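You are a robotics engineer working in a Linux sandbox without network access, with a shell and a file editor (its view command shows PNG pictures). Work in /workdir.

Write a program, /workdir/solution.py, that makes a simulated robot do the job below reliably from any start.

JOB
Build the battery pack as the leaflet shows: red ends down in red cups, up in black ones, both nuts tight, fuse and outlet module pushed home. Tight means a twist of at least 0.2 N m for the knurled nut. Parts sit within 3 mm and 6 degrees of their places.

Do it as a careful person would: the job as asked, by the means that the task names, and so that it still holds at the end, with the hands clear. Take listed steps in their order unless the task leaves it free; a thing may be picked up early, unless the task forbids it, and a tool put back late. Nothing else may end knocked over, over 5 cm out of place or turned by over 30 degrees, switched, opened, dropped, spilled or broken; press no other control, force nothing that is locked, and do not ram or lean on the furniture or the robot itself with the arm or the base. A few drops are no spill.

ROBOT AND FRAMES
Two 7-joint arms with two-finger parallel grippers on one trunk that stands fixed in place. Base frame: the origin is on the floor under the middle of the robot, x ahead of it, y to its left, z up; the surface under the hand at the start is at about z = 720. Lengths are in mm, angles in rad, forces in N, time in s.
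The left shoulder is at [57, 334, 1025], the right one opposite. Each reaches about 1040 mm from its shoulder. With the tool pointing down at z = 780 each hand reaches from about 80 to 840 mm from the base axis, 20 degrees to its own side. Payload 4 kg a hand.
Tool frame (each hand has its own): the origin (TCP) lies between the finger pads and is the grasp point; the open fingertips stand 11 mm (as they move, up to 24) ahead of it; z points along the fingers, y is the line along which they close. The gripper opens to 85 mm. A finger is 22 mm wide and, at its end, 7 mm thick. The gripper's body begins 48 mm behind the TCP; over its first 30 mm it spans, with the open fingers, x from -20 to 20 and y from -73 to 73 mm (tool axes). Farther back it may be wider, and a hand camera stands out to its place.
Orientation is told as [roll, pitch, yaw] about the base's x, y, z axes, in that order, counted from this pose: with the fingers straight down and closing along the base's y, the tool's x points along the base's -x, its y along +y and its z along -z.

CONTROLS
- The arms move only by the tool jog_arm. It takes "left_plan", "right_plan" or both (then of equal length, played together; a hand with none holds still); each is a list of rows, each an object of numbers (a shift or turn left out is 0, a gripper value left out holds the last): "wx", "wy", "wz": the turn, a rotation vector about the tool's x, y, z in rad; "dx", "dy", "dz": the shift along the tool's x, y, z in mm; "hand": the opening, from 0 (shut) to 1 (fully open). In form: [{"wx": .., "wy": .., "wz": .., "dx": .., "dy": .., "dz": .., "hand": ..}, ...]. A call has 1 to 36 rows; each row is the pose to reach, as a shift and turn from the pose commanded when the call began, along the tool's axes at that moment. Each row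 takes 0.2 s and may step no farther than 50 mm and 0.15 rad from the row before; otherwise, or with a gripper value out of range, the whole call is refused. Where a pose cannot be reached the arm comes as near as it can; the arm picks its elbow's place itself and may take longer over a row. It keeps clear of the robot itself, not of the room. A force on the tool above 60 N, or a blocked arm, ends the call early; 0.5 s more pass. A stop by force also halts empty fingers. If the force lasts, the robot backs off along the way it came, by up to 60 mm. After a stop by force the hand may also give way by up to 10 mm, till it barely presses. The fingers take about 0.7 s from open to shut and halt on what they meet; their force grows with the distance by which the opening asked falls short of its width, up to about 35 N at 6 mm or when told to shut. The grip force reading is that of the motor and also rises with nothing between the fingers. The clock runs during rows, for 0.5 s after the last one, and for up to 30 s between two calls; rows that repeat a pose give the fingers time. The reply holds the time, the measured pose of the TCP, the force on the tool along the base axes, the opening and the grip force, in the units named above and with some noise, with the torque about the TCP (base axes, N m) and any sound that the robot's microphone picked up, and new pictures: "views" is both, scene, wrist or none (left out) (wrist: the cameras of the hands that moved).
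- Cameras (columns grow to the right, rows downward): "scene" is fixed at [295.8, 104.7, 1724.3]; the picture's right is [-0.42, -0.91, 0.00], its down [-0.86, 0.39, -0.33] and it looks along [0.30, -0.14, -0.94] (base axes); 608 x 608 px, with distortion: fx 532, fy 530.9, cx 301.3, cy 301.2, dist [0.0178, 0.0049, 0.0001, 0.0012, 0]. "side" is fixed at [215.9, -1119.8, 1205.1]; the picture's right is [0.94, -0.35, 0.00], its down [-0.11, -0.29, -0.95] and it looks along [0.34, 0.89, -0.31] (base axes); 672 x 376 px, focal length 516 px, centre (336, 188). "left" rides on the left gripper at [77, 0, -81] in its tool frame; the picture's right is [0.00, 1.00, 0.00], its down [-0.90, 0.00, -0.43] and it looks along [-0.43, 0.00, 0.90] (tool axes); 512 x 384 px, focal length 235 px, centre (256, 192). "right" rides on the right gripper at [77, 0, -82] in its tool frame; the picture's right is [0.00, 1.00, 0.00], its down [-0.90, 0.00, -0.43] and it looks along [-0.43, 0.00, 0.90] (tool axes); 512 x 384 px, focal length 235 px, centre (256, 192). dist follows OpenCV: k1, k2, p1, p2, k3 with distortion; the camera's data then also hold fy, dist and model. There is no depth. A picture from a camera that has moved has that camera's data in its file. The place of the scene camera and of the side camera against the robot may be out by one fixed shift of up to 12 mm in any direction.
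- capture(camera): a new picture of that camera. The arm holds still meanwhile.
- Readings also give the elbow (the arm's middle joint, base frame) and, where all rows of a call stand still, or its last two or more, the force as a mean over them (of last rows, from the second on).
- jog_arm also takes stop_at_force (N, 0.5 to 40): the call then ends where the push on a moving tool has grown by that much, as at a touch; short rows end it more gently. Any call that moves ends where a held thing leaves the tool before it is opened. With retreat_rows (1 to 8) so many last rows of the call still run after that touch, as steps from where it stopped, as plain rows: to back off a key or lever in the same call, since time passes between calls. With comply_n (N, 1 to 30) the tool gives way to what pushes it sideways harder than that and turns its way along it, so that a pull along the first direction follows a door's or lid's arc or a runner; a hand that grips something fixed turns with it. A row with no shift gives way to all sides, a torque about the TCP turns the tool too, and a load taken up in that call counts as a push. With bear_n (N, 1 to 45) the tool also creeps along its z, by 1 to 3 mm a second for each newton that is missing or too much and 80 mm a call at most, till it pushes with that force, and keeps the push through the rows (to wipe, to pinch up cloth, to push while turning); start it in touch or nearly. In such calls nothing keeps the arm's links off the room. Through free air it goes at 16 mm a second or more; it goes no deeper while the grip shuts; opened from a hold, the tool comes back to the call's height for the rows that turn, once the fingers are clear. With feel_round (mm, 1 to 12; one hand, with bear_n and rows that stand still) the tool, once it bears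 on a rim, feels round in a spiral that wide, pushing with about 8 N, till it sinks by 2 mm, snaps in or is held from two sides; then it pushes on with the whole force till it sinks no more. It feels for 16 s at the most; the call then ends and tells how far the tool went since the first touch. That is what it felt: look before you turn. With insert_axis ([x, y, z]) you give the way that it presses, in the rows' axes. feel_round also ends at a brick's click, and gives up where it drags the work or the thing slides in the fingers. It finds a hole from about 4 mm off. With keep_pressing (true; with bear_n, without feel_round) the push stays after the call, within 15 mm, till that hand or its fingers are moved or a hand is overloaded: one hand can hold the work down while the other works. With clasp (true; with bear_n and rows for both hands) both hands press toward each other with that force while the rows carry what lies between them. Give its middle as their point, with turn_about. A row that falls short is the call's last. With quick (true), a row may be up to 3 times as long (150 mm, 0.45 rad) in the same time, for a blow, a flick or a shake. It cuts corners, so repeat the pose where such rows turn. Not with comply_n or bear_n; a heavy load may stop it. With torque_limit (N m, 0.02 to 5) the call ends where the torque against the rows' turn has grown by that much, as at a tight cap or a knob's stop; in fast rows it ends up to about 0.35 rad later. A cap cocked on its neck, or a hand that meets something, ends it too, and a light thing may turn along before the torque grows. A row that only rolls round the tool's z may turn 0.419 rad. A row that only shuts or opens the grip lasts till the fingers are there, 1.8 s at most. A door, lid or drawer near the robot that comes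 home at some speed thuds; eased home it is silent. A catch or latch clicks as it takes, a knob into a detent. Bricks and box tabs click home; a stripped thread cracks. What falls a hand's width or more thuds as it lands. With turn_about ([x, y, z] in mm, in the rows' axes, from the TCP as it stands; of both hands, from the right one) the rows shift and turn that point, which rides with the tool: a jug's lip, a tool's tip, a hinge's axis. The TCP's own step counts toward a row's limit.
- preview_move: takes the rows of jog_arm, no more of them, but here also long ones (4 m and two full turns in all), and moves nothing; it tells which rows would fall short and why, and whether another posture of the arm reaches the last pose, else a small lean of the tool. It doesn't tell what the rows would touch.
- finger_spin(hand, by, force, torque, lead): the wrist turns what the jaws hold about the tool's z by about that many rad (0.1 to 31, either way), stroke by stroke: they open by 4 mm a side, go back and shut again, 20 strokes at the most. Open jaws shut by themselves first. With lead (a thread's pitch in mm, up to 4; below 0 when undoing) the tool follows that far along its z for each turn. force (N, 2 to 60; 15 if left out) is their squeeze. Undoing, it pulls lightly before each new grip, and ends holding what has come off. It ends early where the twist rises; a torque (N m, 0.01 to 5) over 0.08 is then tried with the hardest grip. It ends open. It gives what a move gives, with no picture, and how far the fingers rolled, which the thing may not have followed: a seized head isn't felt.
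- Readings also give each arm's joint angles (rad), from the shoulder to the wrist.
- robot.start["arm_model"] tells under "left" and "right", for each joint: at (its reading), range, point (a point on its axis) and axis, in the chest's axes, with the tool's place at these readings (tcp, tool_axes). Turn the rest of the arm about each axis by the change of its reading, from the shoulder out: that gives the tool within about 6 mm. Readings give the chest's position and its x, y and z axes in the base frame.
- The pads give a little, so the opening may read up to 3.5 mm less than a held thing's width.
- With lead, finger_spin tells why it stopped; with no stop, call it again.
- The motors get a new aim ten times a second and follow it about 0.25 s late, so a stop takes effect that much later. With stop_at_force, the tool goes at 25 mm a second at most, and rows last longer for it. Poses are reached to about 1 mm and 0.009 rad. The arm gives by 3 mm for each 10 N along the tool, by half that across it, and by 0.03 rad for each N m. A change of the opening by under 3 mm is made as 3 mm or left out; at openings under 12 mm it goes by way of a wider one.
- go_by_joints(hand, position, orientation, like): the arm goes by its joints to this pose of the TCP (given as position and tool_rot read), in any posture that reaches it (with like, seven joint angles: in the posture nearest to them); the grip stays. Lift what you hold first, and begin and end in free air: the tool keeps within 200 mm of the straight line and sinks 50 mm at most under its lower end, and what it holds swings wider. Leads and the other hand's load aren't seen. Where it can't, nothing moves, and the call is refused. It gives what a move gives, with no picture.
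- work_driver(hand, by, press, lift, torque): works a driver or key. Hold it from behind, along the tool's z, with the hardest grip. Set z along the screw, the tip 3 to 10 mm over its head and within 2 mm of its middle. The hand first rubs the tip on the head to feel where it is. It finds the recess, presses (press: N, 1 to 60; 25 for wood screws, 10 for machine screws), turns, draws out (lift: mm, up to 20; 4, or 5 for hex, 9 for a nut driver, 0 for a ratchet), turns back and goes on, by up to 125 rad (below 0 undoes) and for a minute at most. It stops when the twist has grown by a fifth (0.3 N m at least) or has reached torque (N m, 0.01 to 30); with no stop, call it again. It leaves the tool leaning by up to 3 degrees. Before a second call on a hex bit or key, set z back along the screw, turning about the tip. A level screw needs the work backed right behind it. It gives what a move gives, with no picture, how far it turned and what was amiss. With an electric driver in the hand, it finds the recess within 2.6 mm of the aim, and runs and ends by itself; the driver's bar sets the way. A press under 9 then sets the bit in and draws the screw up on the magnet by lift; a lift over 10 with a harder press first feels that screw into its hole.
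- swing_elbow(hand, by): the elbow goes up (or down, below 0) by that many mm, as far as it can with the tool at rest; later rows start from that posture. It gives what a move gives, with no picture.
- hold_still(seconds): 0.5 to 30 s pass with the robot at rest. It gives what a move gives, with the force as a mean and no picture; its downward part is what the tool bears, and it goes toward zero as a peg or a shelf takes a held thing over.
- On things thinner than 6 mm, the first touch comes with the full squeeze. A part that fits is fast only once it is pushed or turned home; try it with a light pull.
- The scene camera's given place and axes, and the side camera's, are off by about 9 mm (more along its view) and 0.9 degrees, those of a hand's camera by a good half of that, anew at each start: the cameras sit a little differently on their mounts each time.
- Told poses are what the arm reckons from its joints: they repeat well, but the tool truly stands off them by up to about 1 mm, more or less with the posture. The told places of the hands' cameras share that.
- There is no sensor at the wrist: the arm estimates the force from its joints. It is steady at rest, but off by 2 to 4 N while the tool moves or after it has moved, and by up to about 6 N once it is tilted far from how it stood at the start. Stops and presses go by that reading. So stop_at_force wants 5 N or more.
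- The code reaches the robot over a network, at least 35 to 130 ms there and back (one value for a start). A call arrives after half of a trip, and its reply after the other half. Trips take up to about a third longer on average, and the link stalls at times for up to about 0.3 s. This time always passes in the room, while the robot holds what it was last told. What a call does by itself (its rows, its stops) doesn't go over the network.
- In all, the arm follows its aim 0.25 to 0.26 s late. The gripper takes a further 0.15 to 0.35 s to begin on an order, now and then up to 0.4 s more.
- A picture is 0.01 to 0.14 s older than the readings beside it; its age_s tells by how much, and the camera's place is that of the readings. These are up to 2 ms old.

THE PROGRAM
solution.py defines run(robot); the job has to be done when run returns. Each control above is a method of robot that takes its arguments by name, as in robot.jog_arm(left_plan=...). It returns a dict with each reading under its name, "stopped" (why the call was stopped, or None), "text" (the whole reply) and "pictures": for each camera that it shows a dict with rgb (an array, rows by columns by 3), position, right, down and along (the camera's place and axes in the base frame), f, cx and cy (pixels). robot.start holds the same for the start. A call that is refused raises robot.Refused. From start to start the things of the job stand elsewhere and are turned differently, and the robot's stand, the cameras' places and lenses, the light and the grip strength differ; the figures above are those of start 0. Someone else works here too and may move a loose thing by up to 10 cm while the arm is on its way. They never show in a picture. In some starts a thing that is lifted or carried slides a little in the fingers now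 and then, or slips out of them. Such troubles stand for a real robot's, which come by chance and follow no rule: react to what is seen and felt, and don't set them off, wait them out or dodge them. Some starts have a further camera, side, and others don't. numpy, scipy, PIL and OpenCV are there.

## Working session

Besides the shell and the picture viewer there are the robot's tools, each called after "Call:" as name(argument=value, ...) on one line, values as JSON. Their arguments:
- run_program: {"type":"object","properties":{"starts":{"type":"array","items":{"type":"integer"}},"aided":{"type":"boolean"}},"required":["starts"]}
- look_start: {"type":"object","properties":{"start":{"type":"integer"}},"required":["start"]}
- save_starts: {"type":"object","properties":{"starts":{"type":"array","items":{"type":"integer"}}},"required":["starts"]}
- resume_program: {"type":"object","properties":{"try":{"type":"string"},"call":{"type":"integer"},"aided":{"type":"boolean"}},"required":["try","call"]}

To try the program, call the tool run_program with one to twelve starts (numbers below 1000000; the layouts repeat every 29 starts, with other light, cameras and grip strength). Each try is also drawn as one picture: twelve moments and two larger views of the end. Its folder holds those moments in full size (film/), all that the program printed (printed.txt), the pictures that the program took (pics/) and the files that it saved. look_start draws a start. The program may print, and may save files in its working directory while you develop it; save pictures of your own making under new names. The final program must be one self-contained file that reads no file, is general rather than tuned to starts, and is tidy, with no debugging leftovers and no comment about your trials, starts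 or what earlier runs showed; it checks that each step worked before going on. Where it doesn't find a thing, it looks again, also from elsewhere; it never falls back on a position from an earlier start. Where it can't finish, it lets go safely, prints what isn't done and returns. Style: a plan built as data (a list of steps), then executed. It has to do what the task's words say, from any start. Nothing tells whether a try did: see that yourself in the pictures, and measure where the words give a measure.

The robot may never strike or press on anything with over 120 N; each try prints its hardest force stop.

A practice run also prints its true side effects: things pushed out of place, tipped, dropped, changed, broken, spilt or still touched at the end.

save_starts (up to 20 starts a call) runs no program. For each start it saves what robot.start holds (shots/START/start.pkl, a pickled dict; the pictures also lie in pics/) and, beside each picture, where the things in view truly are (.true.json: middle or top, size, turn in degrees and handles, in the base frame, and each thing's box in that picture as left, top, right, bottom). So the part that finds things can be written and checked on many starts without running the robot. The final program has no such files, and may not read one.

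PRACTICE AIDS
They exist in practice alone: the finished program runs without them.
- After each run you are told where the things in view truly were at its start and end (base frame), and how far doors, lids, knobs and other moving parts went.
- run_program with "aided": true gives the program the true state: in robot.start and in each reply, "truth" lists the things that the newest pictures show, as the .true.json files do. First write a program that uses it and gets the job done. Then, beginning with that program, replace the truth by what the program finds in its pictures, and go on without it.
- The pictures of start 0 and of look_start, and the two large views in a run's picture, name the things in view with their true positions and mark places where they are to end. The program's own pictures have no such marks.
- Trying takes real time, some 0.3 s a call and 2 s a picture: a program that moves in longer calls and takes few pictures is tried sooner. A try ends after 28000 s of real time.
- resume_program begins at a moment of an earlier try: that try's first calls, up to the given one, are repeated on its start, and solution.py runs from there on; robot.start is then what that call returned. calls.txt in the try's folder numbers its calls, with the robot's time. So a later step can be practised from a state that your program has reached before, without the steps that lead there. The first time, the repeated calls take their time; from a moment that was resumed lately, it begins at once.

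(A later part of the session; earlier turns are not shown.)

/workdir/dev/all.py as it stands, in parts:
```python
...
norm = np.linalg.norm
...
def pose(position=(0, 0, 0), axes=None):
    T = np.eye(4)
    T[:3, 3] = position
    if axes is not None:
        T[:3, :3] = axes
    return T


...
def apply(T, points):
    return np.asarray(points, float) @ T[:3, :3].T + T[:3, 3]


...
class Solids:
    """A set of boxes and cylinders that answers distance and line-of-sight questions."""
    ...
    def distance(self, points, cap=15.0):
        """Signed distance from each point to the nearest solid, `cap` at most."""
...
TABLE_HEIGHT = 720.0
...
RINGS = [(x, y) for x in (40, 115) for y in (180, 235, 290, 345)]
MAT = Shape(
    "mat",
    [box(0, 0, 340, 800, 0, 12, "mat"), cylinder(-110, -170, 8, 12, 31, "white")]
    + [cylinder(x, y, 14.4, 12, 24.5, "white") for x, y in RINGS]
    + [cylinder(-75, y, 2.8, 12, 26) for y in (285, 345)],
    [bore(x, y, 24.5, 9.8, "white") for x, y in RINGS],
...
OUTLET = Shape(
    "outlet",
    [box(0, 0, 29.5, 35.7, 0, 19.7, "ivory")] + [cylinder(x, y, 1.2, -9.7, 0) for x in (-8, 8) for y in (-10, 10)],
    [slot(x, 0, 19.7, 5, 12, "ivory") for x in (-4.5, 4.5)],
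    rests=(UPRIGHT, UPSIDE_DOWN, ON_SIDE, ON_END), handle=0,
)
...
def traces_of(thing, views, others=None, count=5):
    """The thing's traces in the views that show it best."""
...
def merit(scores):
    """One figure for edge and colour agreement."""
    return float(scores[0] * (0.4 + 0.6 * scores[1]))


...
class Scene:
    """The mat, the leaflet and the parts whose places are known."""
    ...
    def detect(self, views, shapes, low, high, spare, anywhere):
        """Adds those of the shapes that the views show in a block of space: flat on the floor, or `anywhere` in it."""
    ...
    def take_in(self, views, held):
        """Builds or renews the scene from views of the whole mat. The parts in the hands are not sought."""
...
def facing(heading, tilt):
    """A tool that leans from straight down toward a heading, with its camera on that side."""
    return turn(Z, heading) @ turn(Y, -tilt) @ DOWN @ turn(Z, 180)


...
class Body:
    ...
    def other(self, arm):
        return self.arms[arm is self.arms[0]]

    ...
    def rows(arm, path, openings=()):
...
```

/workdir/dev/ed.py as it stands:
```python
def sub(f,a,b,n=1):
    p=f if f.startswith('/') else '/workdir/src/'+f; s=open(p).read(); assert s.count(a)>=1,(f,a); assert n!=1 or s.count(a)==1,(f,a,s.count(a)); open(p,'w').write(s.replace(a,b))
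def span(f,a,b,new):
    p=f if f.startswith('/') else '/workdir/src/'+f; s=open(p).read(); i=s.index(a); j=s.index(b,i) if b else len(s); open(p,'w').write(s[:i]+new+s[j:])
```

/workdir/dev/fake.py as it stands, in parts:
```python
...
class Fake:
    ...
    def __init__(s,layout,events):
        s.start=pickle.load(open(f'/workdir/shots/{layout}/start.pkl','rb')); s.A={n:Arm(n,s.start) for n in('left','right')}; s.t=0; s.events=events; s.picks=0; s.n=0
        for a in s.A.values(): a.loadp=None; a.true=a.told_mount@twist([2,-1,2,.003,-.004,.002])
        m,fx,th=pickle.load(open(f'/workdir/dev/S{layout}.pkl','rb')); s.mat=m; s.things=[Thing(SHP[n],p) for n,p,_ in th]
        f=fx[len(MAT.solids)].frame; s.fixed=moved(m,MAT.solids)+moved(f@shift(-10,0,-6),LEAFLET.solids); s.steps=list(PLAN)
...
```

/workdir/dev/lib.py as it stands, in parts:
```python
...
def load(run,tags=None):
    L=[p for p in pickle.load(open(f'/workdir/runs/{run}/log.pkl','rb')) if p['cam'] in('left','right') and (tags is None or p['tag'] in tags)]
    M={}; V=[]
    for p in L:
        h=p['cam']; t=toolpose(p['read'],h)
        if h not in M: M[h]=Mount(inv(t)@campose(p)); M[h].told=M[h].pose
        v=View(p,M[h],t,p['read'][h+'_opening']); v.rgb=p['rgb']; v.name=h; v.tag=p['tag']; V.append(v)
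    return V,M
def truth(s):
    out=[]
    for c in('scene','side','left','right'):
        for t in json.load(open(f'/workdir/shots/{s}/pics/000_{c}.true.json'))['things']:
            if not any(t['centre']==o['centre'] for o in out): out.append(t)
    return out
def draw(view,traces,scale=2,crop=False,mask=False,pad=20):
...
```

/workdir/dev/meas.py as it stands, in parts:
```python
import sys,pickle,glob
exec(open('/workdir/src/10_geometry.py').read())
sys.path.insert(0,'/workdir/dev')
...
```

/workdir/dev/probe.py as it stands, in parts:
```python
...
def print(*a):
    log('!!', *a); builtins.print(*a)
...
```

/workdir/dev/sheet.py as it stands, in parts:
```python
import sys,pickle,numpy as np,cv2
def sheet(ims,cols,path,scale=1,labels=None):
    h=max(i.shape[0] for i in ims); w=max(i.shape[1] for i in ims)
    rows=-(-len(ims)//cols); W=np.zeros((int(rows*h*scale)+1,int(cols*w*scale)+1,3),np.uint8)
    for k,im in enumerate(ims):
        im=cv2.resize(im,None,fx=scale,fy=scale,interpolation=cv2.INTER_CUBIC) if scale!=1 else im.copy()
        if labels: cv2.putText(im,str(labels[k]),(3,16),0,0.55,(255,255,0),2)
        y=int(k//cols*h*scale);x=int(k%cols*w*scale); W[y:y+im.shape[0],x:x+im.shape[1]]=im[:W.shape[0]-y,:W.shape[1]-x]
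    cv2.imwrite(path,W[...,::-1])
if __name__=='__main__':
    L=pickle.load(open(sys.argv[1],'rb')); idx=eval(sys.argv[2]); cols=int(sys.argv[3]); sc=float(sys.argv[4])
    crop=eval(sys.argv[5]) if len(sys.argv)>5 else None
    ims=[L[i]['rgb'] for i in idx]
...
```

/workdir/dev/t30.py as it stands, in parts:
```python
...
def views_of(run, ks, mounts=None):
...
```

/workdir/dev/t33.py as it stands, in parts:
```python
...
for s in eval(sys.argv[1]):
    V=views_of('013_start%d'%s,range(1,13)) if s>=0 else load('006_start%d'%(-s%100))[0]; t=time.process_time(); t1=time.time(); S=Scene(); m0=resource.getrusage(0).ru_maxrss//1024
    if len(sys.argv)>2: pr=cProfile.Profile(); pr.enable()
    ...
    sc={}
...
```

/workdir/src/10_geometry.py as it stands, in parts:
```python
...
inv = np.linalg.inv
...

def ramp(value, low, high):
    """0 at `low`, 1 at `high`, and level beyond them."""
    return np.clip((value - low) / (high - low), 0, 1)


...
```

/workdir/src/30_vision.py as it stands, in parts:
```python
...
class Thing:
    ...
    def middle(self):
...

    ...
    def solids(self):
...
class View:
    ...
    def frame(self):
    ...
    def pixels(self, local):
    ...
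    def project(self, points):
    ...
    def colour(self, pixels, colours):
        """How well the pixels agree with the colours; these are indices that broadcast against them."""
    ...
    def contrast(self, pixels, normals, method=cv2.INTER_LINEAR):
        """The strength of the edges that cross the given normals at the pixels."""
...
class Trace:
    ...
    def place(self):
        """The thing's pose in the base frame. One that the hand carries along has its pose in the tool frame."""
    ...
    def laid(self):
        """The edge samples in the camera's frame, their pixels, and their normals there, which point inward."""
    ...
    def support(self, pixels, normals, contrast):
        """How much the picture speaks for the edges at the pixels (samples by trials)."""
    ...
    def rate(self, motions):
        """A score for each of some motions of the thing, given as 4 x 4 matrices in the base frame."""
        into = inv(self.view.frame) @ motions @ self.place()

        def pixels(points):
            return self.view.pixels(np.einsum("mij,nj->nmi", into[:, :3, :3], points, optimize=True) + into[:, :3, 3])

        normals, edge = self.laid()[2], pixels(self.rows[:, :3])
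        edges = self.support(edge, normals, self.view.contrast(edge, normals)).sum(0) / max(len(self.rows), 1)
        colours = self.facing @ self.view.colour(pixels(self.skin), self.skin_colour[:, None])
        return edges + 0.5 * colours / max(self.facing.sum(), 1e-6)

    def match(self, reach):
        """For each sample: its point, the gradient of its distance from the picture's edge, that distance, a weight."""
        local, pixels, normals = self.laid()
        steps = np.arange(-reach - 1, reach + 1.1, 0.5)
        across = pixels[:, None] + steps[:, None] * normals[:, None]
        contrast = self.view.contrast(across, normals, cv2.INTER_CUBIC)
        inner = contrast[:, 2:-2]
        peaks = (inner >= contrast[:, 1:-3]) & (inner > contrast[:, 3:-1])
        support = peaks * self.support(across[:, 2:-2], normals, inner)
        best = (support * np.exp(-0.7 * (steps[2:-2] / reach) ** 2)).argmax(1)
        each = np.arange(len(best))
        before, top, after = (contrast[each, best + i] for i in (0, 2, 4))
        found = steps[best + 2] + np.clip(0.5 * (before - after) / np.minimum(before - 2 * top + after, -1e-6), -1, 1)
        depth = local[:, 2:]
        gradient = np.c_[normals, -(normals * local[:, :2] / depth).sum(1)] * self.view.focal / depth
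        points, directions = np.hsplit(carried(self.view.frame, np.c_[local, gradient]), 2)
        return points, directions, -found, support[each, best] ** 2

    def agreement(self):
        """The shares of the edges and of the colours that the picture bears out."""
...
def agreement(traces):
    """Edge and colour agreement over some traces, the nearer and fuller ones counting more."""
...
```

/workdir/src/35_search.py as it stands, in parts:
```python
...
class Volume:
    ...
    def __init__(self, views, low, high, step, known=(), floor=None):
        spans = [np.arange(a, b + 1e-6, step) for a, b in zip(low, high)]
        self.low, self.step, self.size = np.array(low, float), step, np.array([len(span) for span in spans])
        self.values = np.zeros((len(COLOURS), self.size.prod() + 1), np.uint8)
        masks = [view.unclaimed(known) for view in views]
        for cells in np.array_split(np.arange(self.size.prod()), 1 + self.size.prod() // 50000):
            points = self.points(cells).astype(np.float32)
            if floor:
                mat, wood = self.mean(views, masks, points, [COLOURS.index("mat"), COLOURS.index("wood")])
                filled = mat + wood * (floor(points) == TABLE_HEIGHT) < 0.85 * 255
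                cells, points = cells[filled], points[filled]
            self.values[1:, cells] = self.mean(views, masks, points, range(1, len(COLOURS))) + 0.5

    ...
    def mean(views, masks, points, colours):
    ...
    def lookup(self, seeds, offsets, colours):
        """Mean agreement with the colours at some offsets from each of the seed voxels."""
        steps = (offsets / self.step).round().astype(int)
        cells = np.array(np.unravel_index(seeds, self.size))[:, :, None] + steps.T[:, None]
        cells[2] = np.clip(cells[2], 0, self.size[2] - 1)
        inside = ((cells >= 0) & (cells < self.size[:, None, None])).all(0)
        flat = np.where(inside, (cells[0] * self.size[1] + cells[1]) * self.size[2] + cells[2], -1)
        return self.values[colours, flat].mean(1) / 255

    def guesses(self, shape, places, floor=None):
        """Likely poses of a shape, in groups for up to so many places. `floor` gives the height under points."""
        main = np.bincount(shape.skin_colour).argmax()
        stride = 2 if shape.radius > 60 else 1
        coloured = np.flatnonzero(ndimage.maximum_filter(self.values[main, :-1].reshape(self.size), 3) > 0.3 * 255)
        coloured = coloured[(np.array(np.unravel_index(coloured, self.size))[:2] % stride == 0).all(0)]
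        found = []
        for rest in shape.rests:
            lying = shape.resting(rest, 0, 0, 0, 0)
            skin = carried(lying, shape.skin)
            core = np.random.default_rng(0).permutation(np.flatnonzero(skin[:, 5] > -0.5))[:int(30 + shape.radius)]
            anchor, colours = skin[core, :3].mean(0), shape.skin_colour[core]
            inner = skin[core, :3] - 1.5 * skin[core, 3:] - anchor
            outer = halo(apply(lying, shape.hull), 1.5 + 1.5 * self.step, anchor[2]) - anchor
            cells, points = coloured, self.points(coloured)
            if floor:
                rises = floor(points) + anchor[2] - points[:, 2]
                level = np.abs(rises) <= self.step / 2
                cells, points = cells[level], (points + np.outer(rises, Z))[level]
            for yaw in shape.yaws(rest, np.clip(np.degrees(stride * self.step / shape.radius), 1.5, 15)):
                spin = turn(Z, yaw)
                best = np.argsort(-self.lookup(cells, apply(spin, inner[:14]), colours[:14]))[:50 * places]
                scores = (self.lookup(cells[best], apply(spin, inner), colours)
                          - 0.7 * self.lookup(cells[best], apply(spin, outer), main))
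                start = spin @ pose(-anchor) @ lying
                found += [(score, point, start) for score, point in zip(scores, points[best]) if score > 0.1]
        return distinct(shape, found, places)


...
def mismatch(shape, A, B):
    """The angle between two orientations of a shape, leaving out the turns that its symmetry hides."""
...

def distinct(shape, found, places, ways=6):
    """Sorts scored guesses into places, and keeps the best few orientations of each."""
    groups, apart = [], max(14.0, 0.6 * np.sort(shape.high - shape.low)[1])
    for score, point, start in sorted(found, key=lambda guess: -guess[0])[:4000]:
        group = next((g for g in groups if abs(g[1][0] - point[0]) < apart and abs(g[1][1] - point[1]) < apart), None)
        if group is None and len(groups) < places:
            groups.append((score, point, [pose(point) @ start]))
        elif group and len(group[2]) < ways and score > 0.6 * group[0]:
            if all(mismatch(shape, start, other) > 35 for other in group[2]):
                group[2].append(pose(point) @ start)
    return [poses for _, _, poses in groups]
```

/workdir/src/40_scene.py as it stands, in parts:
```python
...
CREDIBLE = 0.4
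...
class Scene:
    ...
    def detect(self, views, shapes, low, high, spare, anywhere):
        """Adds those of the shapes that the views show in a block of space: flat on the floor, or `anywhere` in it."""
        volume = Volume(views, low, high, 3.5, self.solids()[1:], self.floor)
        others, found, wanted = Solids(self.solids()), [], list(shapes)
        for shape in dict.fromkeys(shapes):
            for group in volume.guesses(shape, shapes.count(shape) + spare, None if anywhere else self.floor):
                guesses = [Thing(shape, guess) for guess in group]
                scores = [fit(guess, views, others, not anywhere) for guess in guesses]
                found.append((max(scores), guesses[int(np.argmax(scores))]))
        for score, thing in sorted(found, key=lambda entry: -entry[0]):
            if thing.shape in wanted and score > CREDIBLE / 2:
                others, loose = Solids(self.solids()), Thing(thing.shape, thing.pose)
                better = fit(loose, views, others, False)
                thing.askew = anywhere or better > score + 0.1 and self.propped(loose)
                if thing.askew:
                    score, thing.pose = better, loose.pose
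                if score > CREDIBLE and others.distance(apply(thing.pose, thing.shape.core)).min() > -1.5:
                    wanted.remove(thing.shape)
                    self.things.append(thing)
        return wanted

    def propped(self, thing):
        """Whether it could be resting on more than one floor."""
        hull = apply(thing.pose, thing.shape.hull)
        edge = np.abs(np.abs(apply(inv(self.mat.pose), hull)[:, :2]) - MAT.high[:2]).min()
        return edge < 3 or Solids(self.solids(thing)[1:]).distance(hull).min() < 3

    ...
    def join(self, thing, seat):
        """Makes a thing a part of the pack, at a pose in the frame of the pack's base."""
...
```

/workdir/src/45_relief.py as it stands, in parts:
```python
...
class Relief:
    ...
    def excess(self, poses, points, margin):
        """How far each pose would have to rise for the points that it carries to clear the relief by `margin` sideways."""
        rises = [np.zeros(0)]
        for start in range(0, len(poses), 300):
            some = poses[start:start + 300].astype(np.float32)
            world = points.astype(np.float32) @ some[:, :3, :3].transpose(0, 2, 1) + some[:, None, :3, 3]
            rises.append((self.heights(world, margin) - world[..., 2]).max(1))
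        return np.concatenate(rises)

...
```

```bash
cd /workdir; cat > /tmp/e.py <<'EOF'
import sys; sys.path.insert(0,'/workdir/dev')
from ed import *
V='30_vision.py'; S='35_search.py'
span(V,'''        into = inv(self.view.frame) @ motions @ self.place()
''','''    def match(self''','''        normals, scores = self.laid()[2], []
        for into in batches(inv(self.view.frame) @ motions @ self.place(), 250):
            edge, skin = (self.view.pixels(np.einsum("mij,nj->nmi", into[:, :3, :3], points, optimize=True) + into[:, :3, 3])
                          for points in (self.rows[:, :3], self.skin))
            edges = self.support(edge, normals, self.view.contrast(edge, normals)).sum(0) / max(len(self.rows), 1)
            colours = self.facing @ self.view.colour(skin, self.skin_colour[:, None])
            scores.append(edges + 0.5 * colours / max(self.facing.sum(), 1e-6))
        return np.concatenate(scores)

''')
sub('10_geometry.py','''def ramp(value''','''def batches(rows, most):
    return np.array_split(rows, 1 + len(rows) // most)


def ramp(value''')
sub(S,'np.array_split(np.arange(self.size.prod()), 1 + self.size.prod() // 50000)','batches(np.arange(self.size.prod()), 50000)')
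span(S,'''        steps = (offsets / self.step).round().astype(int)
''','''    def guesses''','''        steps, means = (offsets / self.step).round().astype(int), []
        for some in batches(seeds, 5000):
            x, y, z = np.array(np.unravel_index(some, self.size))[:, :, None] + steps.T[:, None]
            inside = (x >= 0) & (x < self.size[0]) & (y >= 0) & (y < self.size[1])
            cells = (x * self.size[1] + y) * self.size[2] + z.clip(0, self.size[2] - 1)
            means.append(self.values[colours, np.where(inside, cells, -1)].mean(1) / 255)
        return np.concatenate(means)

''')
sub('45_relief.py','''        rises = [np.zeros(0)]
        for start in range(0, len(poses), 300):
            some = poses[start:start + 300].astype(np.float32)
''','''        rises = []
        for some in batches(poses.astype(np.float32), 300):
''')
EOF
python /tmp/e.py; cd dev; python t34.py; (OPENBLAS_NUM_THREADS=1 python t33.py 1,2,4,5,6,7,11,13,17,21 > /tmp/a.txt &  OPENBLAS_NUM_THREADS=1 python t33.py "$(ls ../runs | grep 006_start | sed 's/006_start/-/; s/^-0/-100/' | tr '\n' ',')" > /tmp/b.txt; wait); cat /tmp/a.txt /tmp/b.txt
```

```text
np cv2 43
scipy 78
lib 89
views 176
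{'hides': 27, 'rate': 7, '__init__': 40, 'lookup': 7} 231 270
grasps 231
1 cpu 38 wall 40 MB 181 240 [] base 0.67 blac 0.80 blue 0.90 boar 0.75 cell 0.58 fuse 0.68 hold 0.71 nut 0.78 outl 0.59 red  0.88 slee 0.83
2 cpu 20 wall 20 MB 267 267 [] base 0.64 blac 0.81 blue 0.89 boar 0.77 cell 0.62 fuse 0.66 hold 0.68 nut 0.81 outl 0.45(0.48,0.90) red  0.83 slee 0.73
4 cpu 34 wall 34 MB 267 284 [] base 0.66 blac 0.82 blue 0.58 boar 0.75 cell 0.54(0.64,0.73) fuse 0.71 hold 0.72 nut 0.80 outl 0.76 red  0.92 slee 0.75
5 cpu 23 wall 23 MB 284 284 [] base 0.65 blac 0.81 blue 0.88 boar 0.76 cell 0.61 fuse 0.62 hold 0.69 nut 0.76 outl 0.85 red  0.86 slee 0.69
6 cpu 21 wall 21 MB 285 285 [] base 0.68 blac 0.89 blue 0.89 boar 0.80 cell 0.62 fuse 0.71 hold 0.72 nut 0.84 outl 0.87 red  0.93 slee 0.72
7 cpu 21 wall 21 MB 285 285 [] base 0.67 blac 0.79 blue 0.91 boar 0.74 cell 0.65 fuse 0.68 hold 0.73 nut 0.81 outl 0.92 red  0.88 slee 0.85
11 cpu 20 wall 21 MB 285 285 [] base 0.68 blac 0.80 blue 0.89 boar 0.79 cell 0.67 fuse 0.68 hold 0.73 nut 0.87 outl 0.92 red  0.88 slee 0.72
13 cpu 22 wall 22 MB 307 307 [] base 0.65 blac 0.89 blue 0.87 boar 0.75 cell 0.56 fuse 0.61 hold 0.70 nut 0.83 outl 0.88 red  0.85 slee 0.82
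17 cpu 22 wall 23 MB 312 312 [] base 0.64 blac 0.78 blue 0.87 boar 0.69 cell 0.65 fuse 0.72 hold 0.74 nut 0.75 outl 0.87 red  0.85 slee 0.70
21 cpu 22 wall 23 MB 312 312 [] base 0.67 blac 0.88 blue 0.86 boar 0.75 cell 0.62 fuse 0.65 hold 0.75 nut 0.75 outl 0.88 red  0.88 slee 0.85
-100 cpu 22 wall 23 MB 177 211 [] base 0.65 blac 0.85 blue 0.83 boar 0.69 cell 0.59 fuse 0.55(0.65,0.73) hold 0.74 nut 0.71 outl 0.81 red  0.84 slee 0.78
-1 cpu 40 wall 41 MB 256 256 [] base 0.66 blac 0.83 blue 0.88 boar 0.74 cell 0.61 fuse 0.69 hold 0.74 nut 0.77 outl 0.58 red  0.91 slee 0.80
-13 cpu 23 wall 24 MB 267 267 [] base 0.63 blac 0.88 blue 0.87 boar 0.76 cell 0.56 fuse 0.61 hold 0.70 nut 0.65 outl 0.88 red  0.85 slee 0.78
-14 cpu 23 wall 24 MB 267 272 [] base 0.67 blac 0.87 blue 0.88 boar 0.74 cell 0.60 fuse 0.58 hold 0.70 nut 0.75 outl 0.82 red  0.87 slee 0.76
-16 cpu 22 wall 22 MB 272 272 [] base 0.70 blac 0.89 blue 0.85 boar 0.78 cell 0.60 fuse 0.73 hold 0.71 nut 0.83 outl 0.86 red  0.90 slee 0.68
-17 cpu 22 wall 23 MB 272 278 [] base 0.64 blac 0.82 blue 0.90 boar 0.71 cell 0.67 fuse 0.75 hold 0.73 nut 0.72 outl 0.87 red  0.83 slee 0.70
-2 cpu 21 wall 21 MB 278 278 [] base 0.63 blac 0.85 blue 0.91 boar 0.74 cell 0.60 fuse 0.64 hold 0.70 nut 0.67 outl 0.41(0.43,0.93) red  0.88 slee 0.71
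-21 cpu 22 wall 22 MB 278 278 [] base 0.68 blac 0.90 blue 0.90 boar 0.76 cell 0.58 fuse 0.69 hold 0.76 nut 0.70 outl 0.83 red  0.90 slee 0.78
-3 cpu 22 wall 22 MB 278 286 [] base 0.68 blac 0.87 blue 0.87 boar 0.73 cell 0.60 fuse 0.63 hold 0.72 nut 0.61 outl 0.83 red  0.86 slee 0.78
-4 cpu 25 wall 26 MB 286 286 [] base 0.68 blac 0.86 blue 0.63 boar 0.75 cell 0.57 fuse 0.68 hold 0.74 nut 0.79 outl 0.80 red  0.89 slee 0.71
-8 cpu 21 wall 21 MB 286 286 [] base 0.67 blac 0.86 blue 0.84 boar 0.74 cell 0.42(0.58,0.54) fuse 0.66 hold 0.60 nut 0.78 outl 0.87 red  0.84 slee 0.75
-9 cpu 18 wall 18 MB 286 286 [] base 0.68 blac 0.87 blue 0.89 boar 0.74 cell 0.53(0.67,0.65) fuse 0.69 hold 0.73 nut 0.81 outl 0.85 red  0.91 slee 0.68
```

```bash
cd /workdir/dev; cat > t35.py <<'EOF'
from t30 import *
ims=[]
for s,name in eval(sys.argv[1]):
    V=views_of(s,range(1,13)) if isinstance(s,str) else load('006_start%d'%s)[0]; S=Scene(); S.take_in(V,[])
    th=min((t for t in S.things if t.shape.name==name),key=lambda t:merit(agreement(traces_of(t,V,Solids(S.solids(t)),4))))
    T=traces_of(th,V,Solids(S.solids(th)),4); print(s,name,th.middle,th.askew,th.pose[:3,2],th.pose[:3,0],[t.agreement() for t in T])
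    for raw in (1,0):
      for t in (T+T[:1]*4)[:4]:
        x,y=(t.view.project(th.middle[None])[0]*4+2).round().astype(int); im=draw(t.view,[] if raw else [t],4); im=cv2.copyMakeBorder(im,95,95,95,95,0)[max(y,0):y+190,max(x,0):x+190]; ims.append(im)
sheet(ims,8,'/workdir/v/s.png',1)
EOF
python t35.py "[('013_start1','outlet'),('013_start2','outlet'),(8,'cell'),('013_start4','blue link')]"
```

```text
013_start1 outlet [ 890.35 -312.83  726.96] True [0.02 0.07 1.  ] [ 0.51  0.86 -0.07] [array([0.6 , 0.91]), array([0.71, 0.87]), array([0.64, 0.86]), array([0.6, 0.8])]
013_start2 outlet [ 899.68 -232.67  734.7 ] False [ 0. -0.  1.] [ 0.99  0.14 -0.  ] [array([0.52, 0.91]), array([0.53, 0.92]), array([0.41, 0.87]), array([0.45, 0.92])]
8 cell [786.29  11.28 764.5 ] False [-0. -0.  1.] [ 1.   -0.01  0.  ] [array([0.09, 0.  ]), array([0.86, 0.91]), array([0.85, 0.77]), array([0.8 , 0.77])]
013_start4 blue link [ 769.94 -320.48  737.  ] False [ 0. -0.  1.] [ 1. -0. -0.] [array([0.16, 0.  ]), array([0.97, 0.98]), array([0.93, 0.97]), array([0.93, 0.97])]
```

View /workdir/v/s.png

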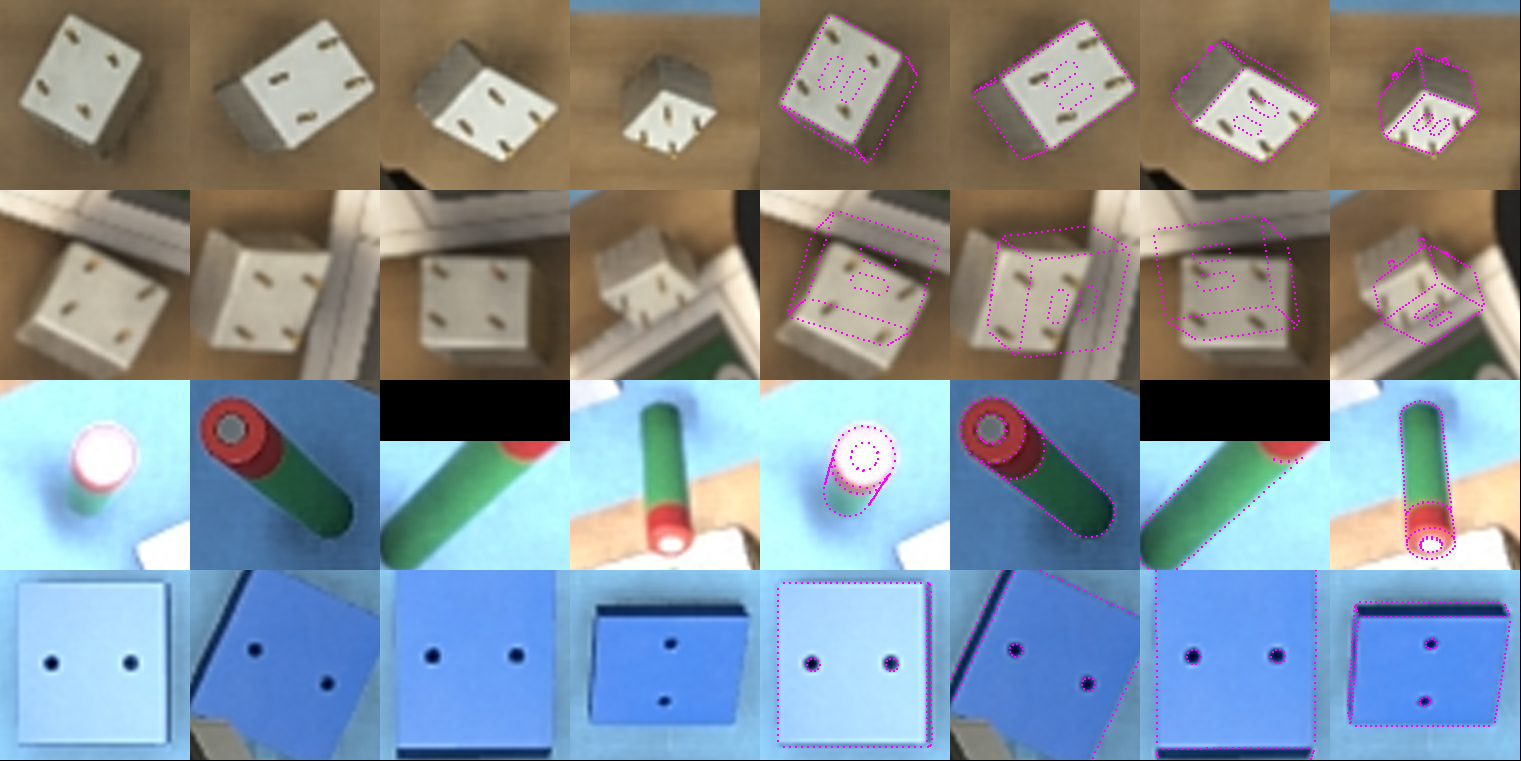

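```bash
cd /workdir/dev; cat > t36.py <<'EOF'
from t30 import *
import lib
g=Scene.detect.__globals__; old=g['fit']
def fit(t,views,others,flat):
    p=t.middle; z=t.pose[:3,2].copy(); r=old(t,views,others,flat)
    if t.shape is OUTLET and r>0.22 or t.shape is OUTLET and norm(p[:2]-Q)<20: print('  ',flat,p.round(),z,'->',t.middle,t.pose[:3,2],'yaw %.0f'%np.degrees(np.arctan2(t.pose[1,0],t.pose[0,0])),'%.2f'%r, 'pen %.1f'%others.distance(apply(t.pose,t.shape.core)).min())
    return r
g['fit']=fit
for s,Q in ((1,(890,-313)),(2,(892,-236))):
    print(s); V=views_of('013_start%d'%s,range(1,13)); S=Scene(); S.take_in(V,[]); print(S.mat.middle,S.fixtures[len(MAT.solids)].frame[:3,3])
EOF
python t36.py | head -70
```

```text
1
   True [ 887. -315.  738.] [0.7  0.72 0.  ] -> [ 889.07 -311.48  737.85] [0.57 0.82 0.  ] yaw 146 0.39 pen 15.0
   True [ 891. -311.  738.] [-0.78  0.62  0.  ] -> [ 888.45 -309.46  737.85] [-0.84  0.54  0.  ] yaw -123 0.39 pen 15.0
   True [ 895. -310.  735.] [-0.62 -0.78  0.  ] -> [ 891.78 -308.19  734.75] [-0.7  -0.72  0.  ] yaw -134 0.36 pen 15.0
   True [ 893. -314.  735.] [0.35 0.94 0.  ] -> [ 890.25 -312.99  734.75] [0.53 0.85 0.  ] yaw 58 0.37 pen 15.0
   True [ 886. -308.  735.] [0. 0. 1.] -> [ 889.   -308.94  734.7 ] [-0.  0.  1.] yaw 60 0.34 pen 15.0
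   True [ 890. -316.  738.] [0. 1. 0.] -> [ 889.19 -315.4   737.85] [0.24 0.97 0.  ] yaw 166 0.32 pen 15.0
   True [675. 174. 750.] [-0.74 -0.67  0.  ] -> [688.64 160.14 749.85] [-0.77 -0.64  0.  ] yaw -50 0.30 pen -5.1
   True [679. 172. 747.] [-0.8 -0.6  0. ] -> [688.26 160.46 746.75] [-0.78 -0.63  0.  ] yaw -141 0.27 pen -5.1
   False [ 888. -309.  738.] [-0.84  0.54  0.  ] -> [ 887.95 -311.73  736.9 ] [-0.86  0.5  -0.14] yaw -122 0.48 pen 15.0
   False [689. 160. 750.] [-0.77 -0.64  0.  ] -> [700.21 148.92 739.64] [-0.85 -0.53 -0.04] yaw -57 0.26 pen -6.0
   True [ 887. -315.  738.] [0.7  0.72 0.  ] -> [ 889.07 -311.48  737.85] [0.57 0.82 0.  ] yaw 146 0.39 pen 15.0
   True [ 891. -311.  738.] [-0.78  0.62  0.  ] -> [ 888.45 -309.46  737.85] [-0.84  0.54  0.  ] yaw -123 0.39 pen 15.0
   True [ 895. -310.  735.] [-0.62 -0.78  0.  ] -> [ 891.78 -308.19  734.75] [-0.7  -0.72  0.  ] yaw -134 0.36 pen 15.0
   True [ 893. -314.  735.] [0.35 0.94 0.  ] -> [ 890.25 -312.99  734.75] [0.53 0.85 0.  ] yaw 58 0.37 pen 15.0
   True [ 886. -308.  735.] [0. 0. 1.] -> [ 889.   -308.94  734.7 ] [-0.  0.  1.] yaw 60 0.34 pen 15.0
   True [ 890. -316.  738.] [0. 1. 0.] -> [ 889.19 -315.4   737.85] [0.24 0.97 0.  ] yaw 166 0.32 pen 15.0
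   True [ 874. -298.  738.] [-0.74 -0.67  0.  ] -> [ 887.51 -306.37  737.85] [-0.49 -0.87  0.  ] yaw -29 0.32 pen 15.0
   True [ 869. -301.  738.] [-0.06 -1.    0.  ] -> [ 884.08 -303.24  737.85] [-0.24 -0.97  0.  ] yaw -14 0.31 pen 15.0
   False [ 888. -309.  738.] [-0.84  0.54  0.  ] -> [ 887.95 -311.73  736.9 ] [-0.86  0.5  -0.14] yaw -122 0.48 pen 15.0
   False [ 888. -306.  738.] [-0.49 -0.87  0.  ] -> [ 891.9  -306.63  730.39] [-0.44 -0.84 -0.33] yaw -31 0.44 pen 15.0
   False [ 893. -312.  729.] [0. 0. 1.] -> [ 890.49 -313.47  726.81] [0.02 0.1  0.99] yaw 60 0.56 pen 15.0
   False [ 895. -315.  734.] [-0.78  0.62  0.  ] -> [ 890.45 -313.98  732.7 ] [-0.86  0.51  0.02] yaw -120 0.41 pen 15.0
   False [ 887. -315.  737.] [0.7  0.72 0.  ] -> [ 888.84 -313.59  727.16] [ 0.49  0.86 -0.15] yaw 152 0.48 pen 15.0
   False [ 895. -310.  736.] [-0.62 -0.78  0.  ] -> [ 890.87 -311.97  727.08] [-0.49 -0.87 -0.01] yaw -12 0.42 pen 15.0
   False [ 890. -314.  740.] [0.35 0.94 0.  ] -> [ 890.71 -315.17  730.28] [ 0.5   0.84 -0.22] yaw -85 0.49 pen 15.0
   False [ 890. -316.  737.] [0. 1. 0.] -> [ 889.22 -317.4   736.55] [ 0.11  0.95 -0.28] yaw 176 0.37 pen 15.0
   False [ 890. -313.  727.] [0.02 0.1  0.99] -> [ 890.34 -313.84  726.96] [0.02 0.12 0.99] yaw 60 0.56 pen 15.0
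[660.14 -90.16 735.5 ] [909.78 -39.38 720.82]
2
   True [ 895. -236.  738.] [-1.    0.03  0.  ] -> [ 893.09 -231.1   737.85] [-1.    0.01  0.  ] yaw -91 0.42 pen 15.0
   True [ 897. -238.  735.] [-0.99  0.13  0.  ] -> [ 891.94 -234.45  734.75] [-1.    0.03  0.  ] yaw 178 0.43 pen 15.0
   True [ 889. -238.  738.] [0. 1. 0.] -> [ 899.57 -238.64  737.85] [-0.16  0.99  0.  ] yaw -171 0.38 pen 8.8
   True [ 890. -236.  735.] [0. 0. 1.] -> [ 899.99 -233.26  734.7 ] [ 0. -0.  1.] yaw 8 0.45 pen 11.3
   True [ 886. -234.  735.] [0. 0. 1.] -> [ 899.8  -238.06  734.7 ] [0. 0. 1.] yaw 75 0.41 pen 6.3
   True [ 887. -241.  738.] [0.7  0.72 0.  ] -> [ 890.96 -241.97  737.85] [0.59 0.81 0.  ] yaw 144 0.38 pen 12.4
   False [ 900. -233.  735.] [ 0. -0.  1.] -> [ 896.99 -232.09  737.39] [ 0.19 -0.04  0.98] yaw 9 0.44 pen 14.4
[659.55 -40.38 735.5 ] [ 924.61 -164.59  721.22]
```

```bash
cd /workdir; cat > /tmp/e.py <<'EOF'
import sys; sys.path.insert(0,'/workdir/dev')
from ed import *
S='35_search.py'
span(S,'def distinct(shape','    return [poses for','''def distinct(shape, found, places, ways=4):
    """Sorts scored guesses into places, and keeps for each the best few turns of each way of lying."""
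    groups, apart = [], max(14.0, 0.6 * np.sort(shape.high - shape.low)[1])
    for score, point, start in sorted(found, key=lambda guess: -guess[0])[:8000]:
        group = next((g for g in groups if abs(g[1][0] - point[0]) < apart and abs(g[1][1] - point[1]) < apart), None)
        if group is None and len(groups) < places:
            groups.append((score, point, [pose(point) @ start]))
        elif group and score > 0.5 * group[0]:
            alike = [other for other in group[2] if other[2, :3] @ start[2, :3] > 0.9]
            if len(alike) < ways and all(mismatch(shape, start, other) > 35 for other in alike):
                group[2].append(pose(point) @ start)
''')
sub('40_scene.py','''                if score > CREDIBLE and others.distance(apply(thing.pose, thing.shape.core)).min() > -1.5:
''','''                hull = apply(thing.pose, thing.shape.hull)
                if score > CREDIBLE and min(others.distance(hull).min(), hull[:, 2].min() - TABLE_HEIGHT) > -4:
''')
EOF
python /tmp/e.py; grep -n "\.core" src/*.py; cd dev; python t36.py | head -70; cat > t37.py <<'EOF'
from lib import *
for s in range(29):
    T=truth(s); h=[t for t in T if t['name']=='cell holder'][0]['centre']; my=h[1]-130
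    out=[]
    for t in T:
        c=np.array(t['centre']); 
        d=min(norm(c[:2]-[660+x,my+y]) for x,y in (RINGS if 'cell'==t['name'][-4:] else [(-75,285),(-75,345)] if 'sleeve' in t['name'] else [(999,999)]))
        if d<12 or (t['tilt'] not in (0,90,180)) or c[0]>835 or c[0]<500 or (t['tilt'] and 'cell' not in t['name']): out.append('%s%s t%s%s'%(t['name'].split()[-1],c.astype(int),t['tilt'],' IN' if d<12 else ''))
    print(s,h[1],len(T),' '.join(out))
EOF
python t37.py
```

```text
src/20_shapes.py:50:        self.core = self.skin[:, :3] - 2.5 * self.skin[:, 3:]
1
   True [ 887. -315.  738.] [0.7  0.72 0.  ] -> [ 889.07 -311.48  737.85] [0.57 0.82 0.  ] yaw 146 0.39 pen 15.0
   True [ 891. -311.  738.] [-0.78  0.62  0.  ] -> [ 888.45 -309.46  737.85] [-0.84  0.54  0.  ] yaw -123 0.39 pen 15.0
   True [ 895. -310.  735.] [-0.62 -0.78  0.  ] -> [ 891.78 -308.19  734.75] [-0.7  -0.72  0.  ] yaw -134 0.36 pen 15.0
   True [ 893. -314.  735.] [0.35 0.94 0.  ] -> [ 890.25 -312.99  734.75] [0.53 0.85 0.  ] yaw 58 0.37 pen 15.0
   True [ 886. -308.  735.] [0. 0. 1.] -> [ 889.   -308.94  734.7 ] [-0.  0.  1.] yaw 60 0.34 pen 15.0
   True [ 890. -316.  738.] [0. 1. 0.] -> [ 889.19 -315.4   737.85] [0.24 0.97 0.  ] yaw 166 0.32 pen 15.0
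   True [ 893. -315.  735.] [-0.8  0.6  0. ] -> [ 886.87 -312.91  734.75] [-0.82  0.57  0.  ] yaw 145 0.36 pen 15.0
   True [ 892. -310.  738.] [-1.    0.03  0.  ] -> [ 891.17 -311.25  737.85] [-0.99  0.14  0.  ] yaw -98 0.31 pen 15.0
   True [ 897. -310.  735.] [-0.99 -0.13  0.  ] -> [ 893.55 -312.12  734.75] [-0.91 -0.41  0.  ] yaw -156 0.30 pen 15.0
   True [ 886. -311.  735.] [0. 0. 1.] -> [ 887.46 -304.69  734.7 ] [ 0. -0.  1.] yaw 36 0.27 pen 15.0
   True [ 890. -311.  735.] [ 0.  0. -1.] -> [ 891.77 -312.85  734.7 ] [ 0.  0. -1.] yaw -120 0.61 pen 15.0
   True [ 883. -313.  735.] [0. 0. 1.] -> [ 887.73 -307.94  734.7 ] [ 0. -0.  1.] yaw 92 0.24 pen 15.0
   True [ 895. -313.  735.] [-0.  0. -1.] -> [ 891.22 -309.7   734.7 ] [-0.  0. -1.] yaw -24 0.41 pen 15.0
   True [ 888. -310.  735.] [0. 0. 1.] -> [ 889.12 -303.2   734.7 ] [-0. -0.  1.] yaw 169 0.30 pen 15.0
   True [ 897. -313.  735.] [-0.  0. -1.] -> [ 890.52 -312.23  734.7 ] [-0.  0. -1.] yaw -43 0.41 pen 15.0
   True [ 894. -311.  735.] [ 0.  0. -1.] -> [ 894.73 -310.53  734.7 ] [ 0.  0. -1.] yaw -140 0.35 pen 15.0
   True [675. 174. 750.] [-0.74 -0.67  0.  ] -> [688.64 160.14 749.85] [-0.77 -0.64  0.  ] yaw -50 0.30 pen -5.1
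   True [679. 172. 747.] [-0.8 -0.6  0. ] -> [688.26 160.46 746.75] [-0.78 -0.63  0.  ] yaw -141 0.27 pen -5.1
   True [672. 163. 747.] [0.98 0.19 0.  ] -> [681.91 171.6  746.75] [0.99 0.15 0.  ] yaw 9 0.22 pen -1.1
   True [671. 166. 747.] [0.67 0.74 0.  ] -> [682.56 152.22 746.75] [0.76 0.65 0.  ] yaw 40 0.24 pen -5.1
   False [ 892. -313.  735.] [ 0.  0. -1.] -> [ 890.7  -312.45  736.34] [-0.01 -0.08 -1.  ] yaw -120 0.65 pen 15.0
[660.14 -90.14 735.5 ] [909.78 -39.38 720.82]
2
   True [ 895. -236.  738.] [-1.    0.03  0.  ] -> [ 893.09 -231.1   737.85] [-1.    0.01  0.  ] yaw -91 0.42 pen 15.0
   True [ 897. -238.  735.] [-0.99  0.13  0.  ] -> [ 891.94 -234.45  734.75] [-1.    0.03  0.  ] yaw 178 0.43 pen 15.0
   True [ 889. -238.  738.] [0. 1. 0.] -> [ 899.57 -238.64  737.85] [-0.16  0.99  0.  ] yaw -171 0.38 pen 8.8
   True [ 890. -236.  735.] [0. 0. 1.] -> [ 899.99 -233.26  734.7 ] [ 0. -0.  1.] yaw 8 0.45 pen 11.3
   True [ 886. -234.  735.] [0. 0. 1.] -> [ 899.8  -238.06  734.7 ] [0. 0. 1.] yaw 75 0.41 pen 6.3
   True [ 887. -241.  738.] [0.7  0.72 0.  ] -> [ 890.96 -241.97  737.85] [0.59 0.81 0.  ] yaw 144 0.38 pen 12.4
   True [ 893. -237.  738.] [-0.06 -1.    0.  ] -> [ 892.31 -230.4   737.85] [ 0.01 -1.    0.  ] yaw 1 0.38 pen 14.8
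   True [ 894. -239.  735.] [-0.  0. -1.] -> [ 892.18 -236.27  734.7 ] [-0.  0. -1.] yaw -3 0.67 pen 13.5
   True [ 892. -238.  735.] [-0.72  0.7   0.  ] -> [ 896.79 -237.06  734.75] [-0.81  0.59  0.  ] yaw 144 0.36 pen 11.1
   True [ 890. -235.  735.] [-0.52 -0.86  0.  ] -> [ 895.96 -232.42  734.75] [-0.5  -0.87  0.  ] yaw -120 0.38 pen 9.9
   True [ 886. -235.  735.] [0. 0. 1.] -> [ 897.7  -236.28  734.7 ] [-0. -0.  1.] yaw 93 0.44 pen 10.4
   True [ 887. -239.  735.] [0. 0. 1.] -> [ 899.72 -232.87  734.7 ] [-0. -0.  1.] yaw 137 0.38 pen 5.1
   True [ 889. -240.  735.] [0.95 0.32 0.  ] -> [ 892.04 -234.59  734.75] [0.97 0.24 0.  ] yaw 14 0.39 pen 14.0
   True [ 893. -237.  735.] [ 0.  0. -1.] -> [ 893.92 -237.05  734.7 ] [ 0.  0. -1.] yaw -106 0.45 pen 7.7
   True [ 889. -238.  735.] [-0.  0. -1.] -> [ 895.01 -238.51  734.7 ] [ 0.  0. -1.] yaw -91 0.49 pen 8.8
   True [ 890. -236.  735.] [ 0.  0. -1.] -> [ 896.74 -234.06  734.7 ] [ 0.  0. -1.] yaw -157 0.37 pen 7.3
   False [ 892. -236.  735.] [-0.  0. -1.] -> [ 891.55 -235.94  736.12] [ 0.02 -0.02 -1.  ] yaw -3 0.70 pen 14.1
[659.54 -40.36 735.5 ] [ 924.61 -164.59  721.22]
0 90.0 16 cell[499 244 764] t0
1 40.0 16 cell[499 267 764] t0
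2 90.0 16 cell[497 178 764] t0 cell[846 -92 752] t0
3 -10.0 16 cell[864  73 729] t90 cell[ 845 -205  752] t0
4 40.0 16 cell[866 239 729] t90 sleeve[497 128 760] t0
5 -10.0 16 sleeve[492 -91 760] t0
6 -60.0 16 cell[862  21 735] t101 cell[844 117 752] t0 cell[ 863 -205  752] t0
7 90.0 16 cell[869 136 752] t0
8 40.0 16 sleeve[695 345 727] t90
9 -10.0 16 cell[846   9 752] t0 cell[ 875 -199  752] t0 sleeve[492  25 760] t0
10 90.0 16 cell[871 251 729] t90
11 -10.0 16 sleeve[493 -67 760] t0
12 40.0 16 cell[860  -5 752] t0
13 140.0 16 cell[866 311 729] t90 cell[871 -25 752] t0
14 40.0 16 sleeve[600 351 727] t90
15 90.0 16 
16 -60.0 16 cell[499 144 764] t0 cell[868 -98 752] t0 sleeve[491  -5 760] t0
17 40.0 16 cell[737 342 735] t101 sleeve[590 354 727] t90
18 40.0 16 cell[843  52 752] t0 cell[866 -89 752] t0
19 40.0 16 cell[864  78 729] t90
20 -60.0 16 cell[844  16 752] t0 cell[840 -32 752] t0 sleeve[ 495 -206  760] t0
21 40.0 16 cell[863 -90 732] t85
22 40.0 16 cell[498 252 764] t0
23 40.0 16 
24 140.0 16 cell[869 402 729] t90
25 40.0 16 cell[868 213 729] t90 cell[862  83 752] t0
26 90.0 16 sleeve[698 388 727] t90
27 -10.0 16 
28 90.0 16 
```

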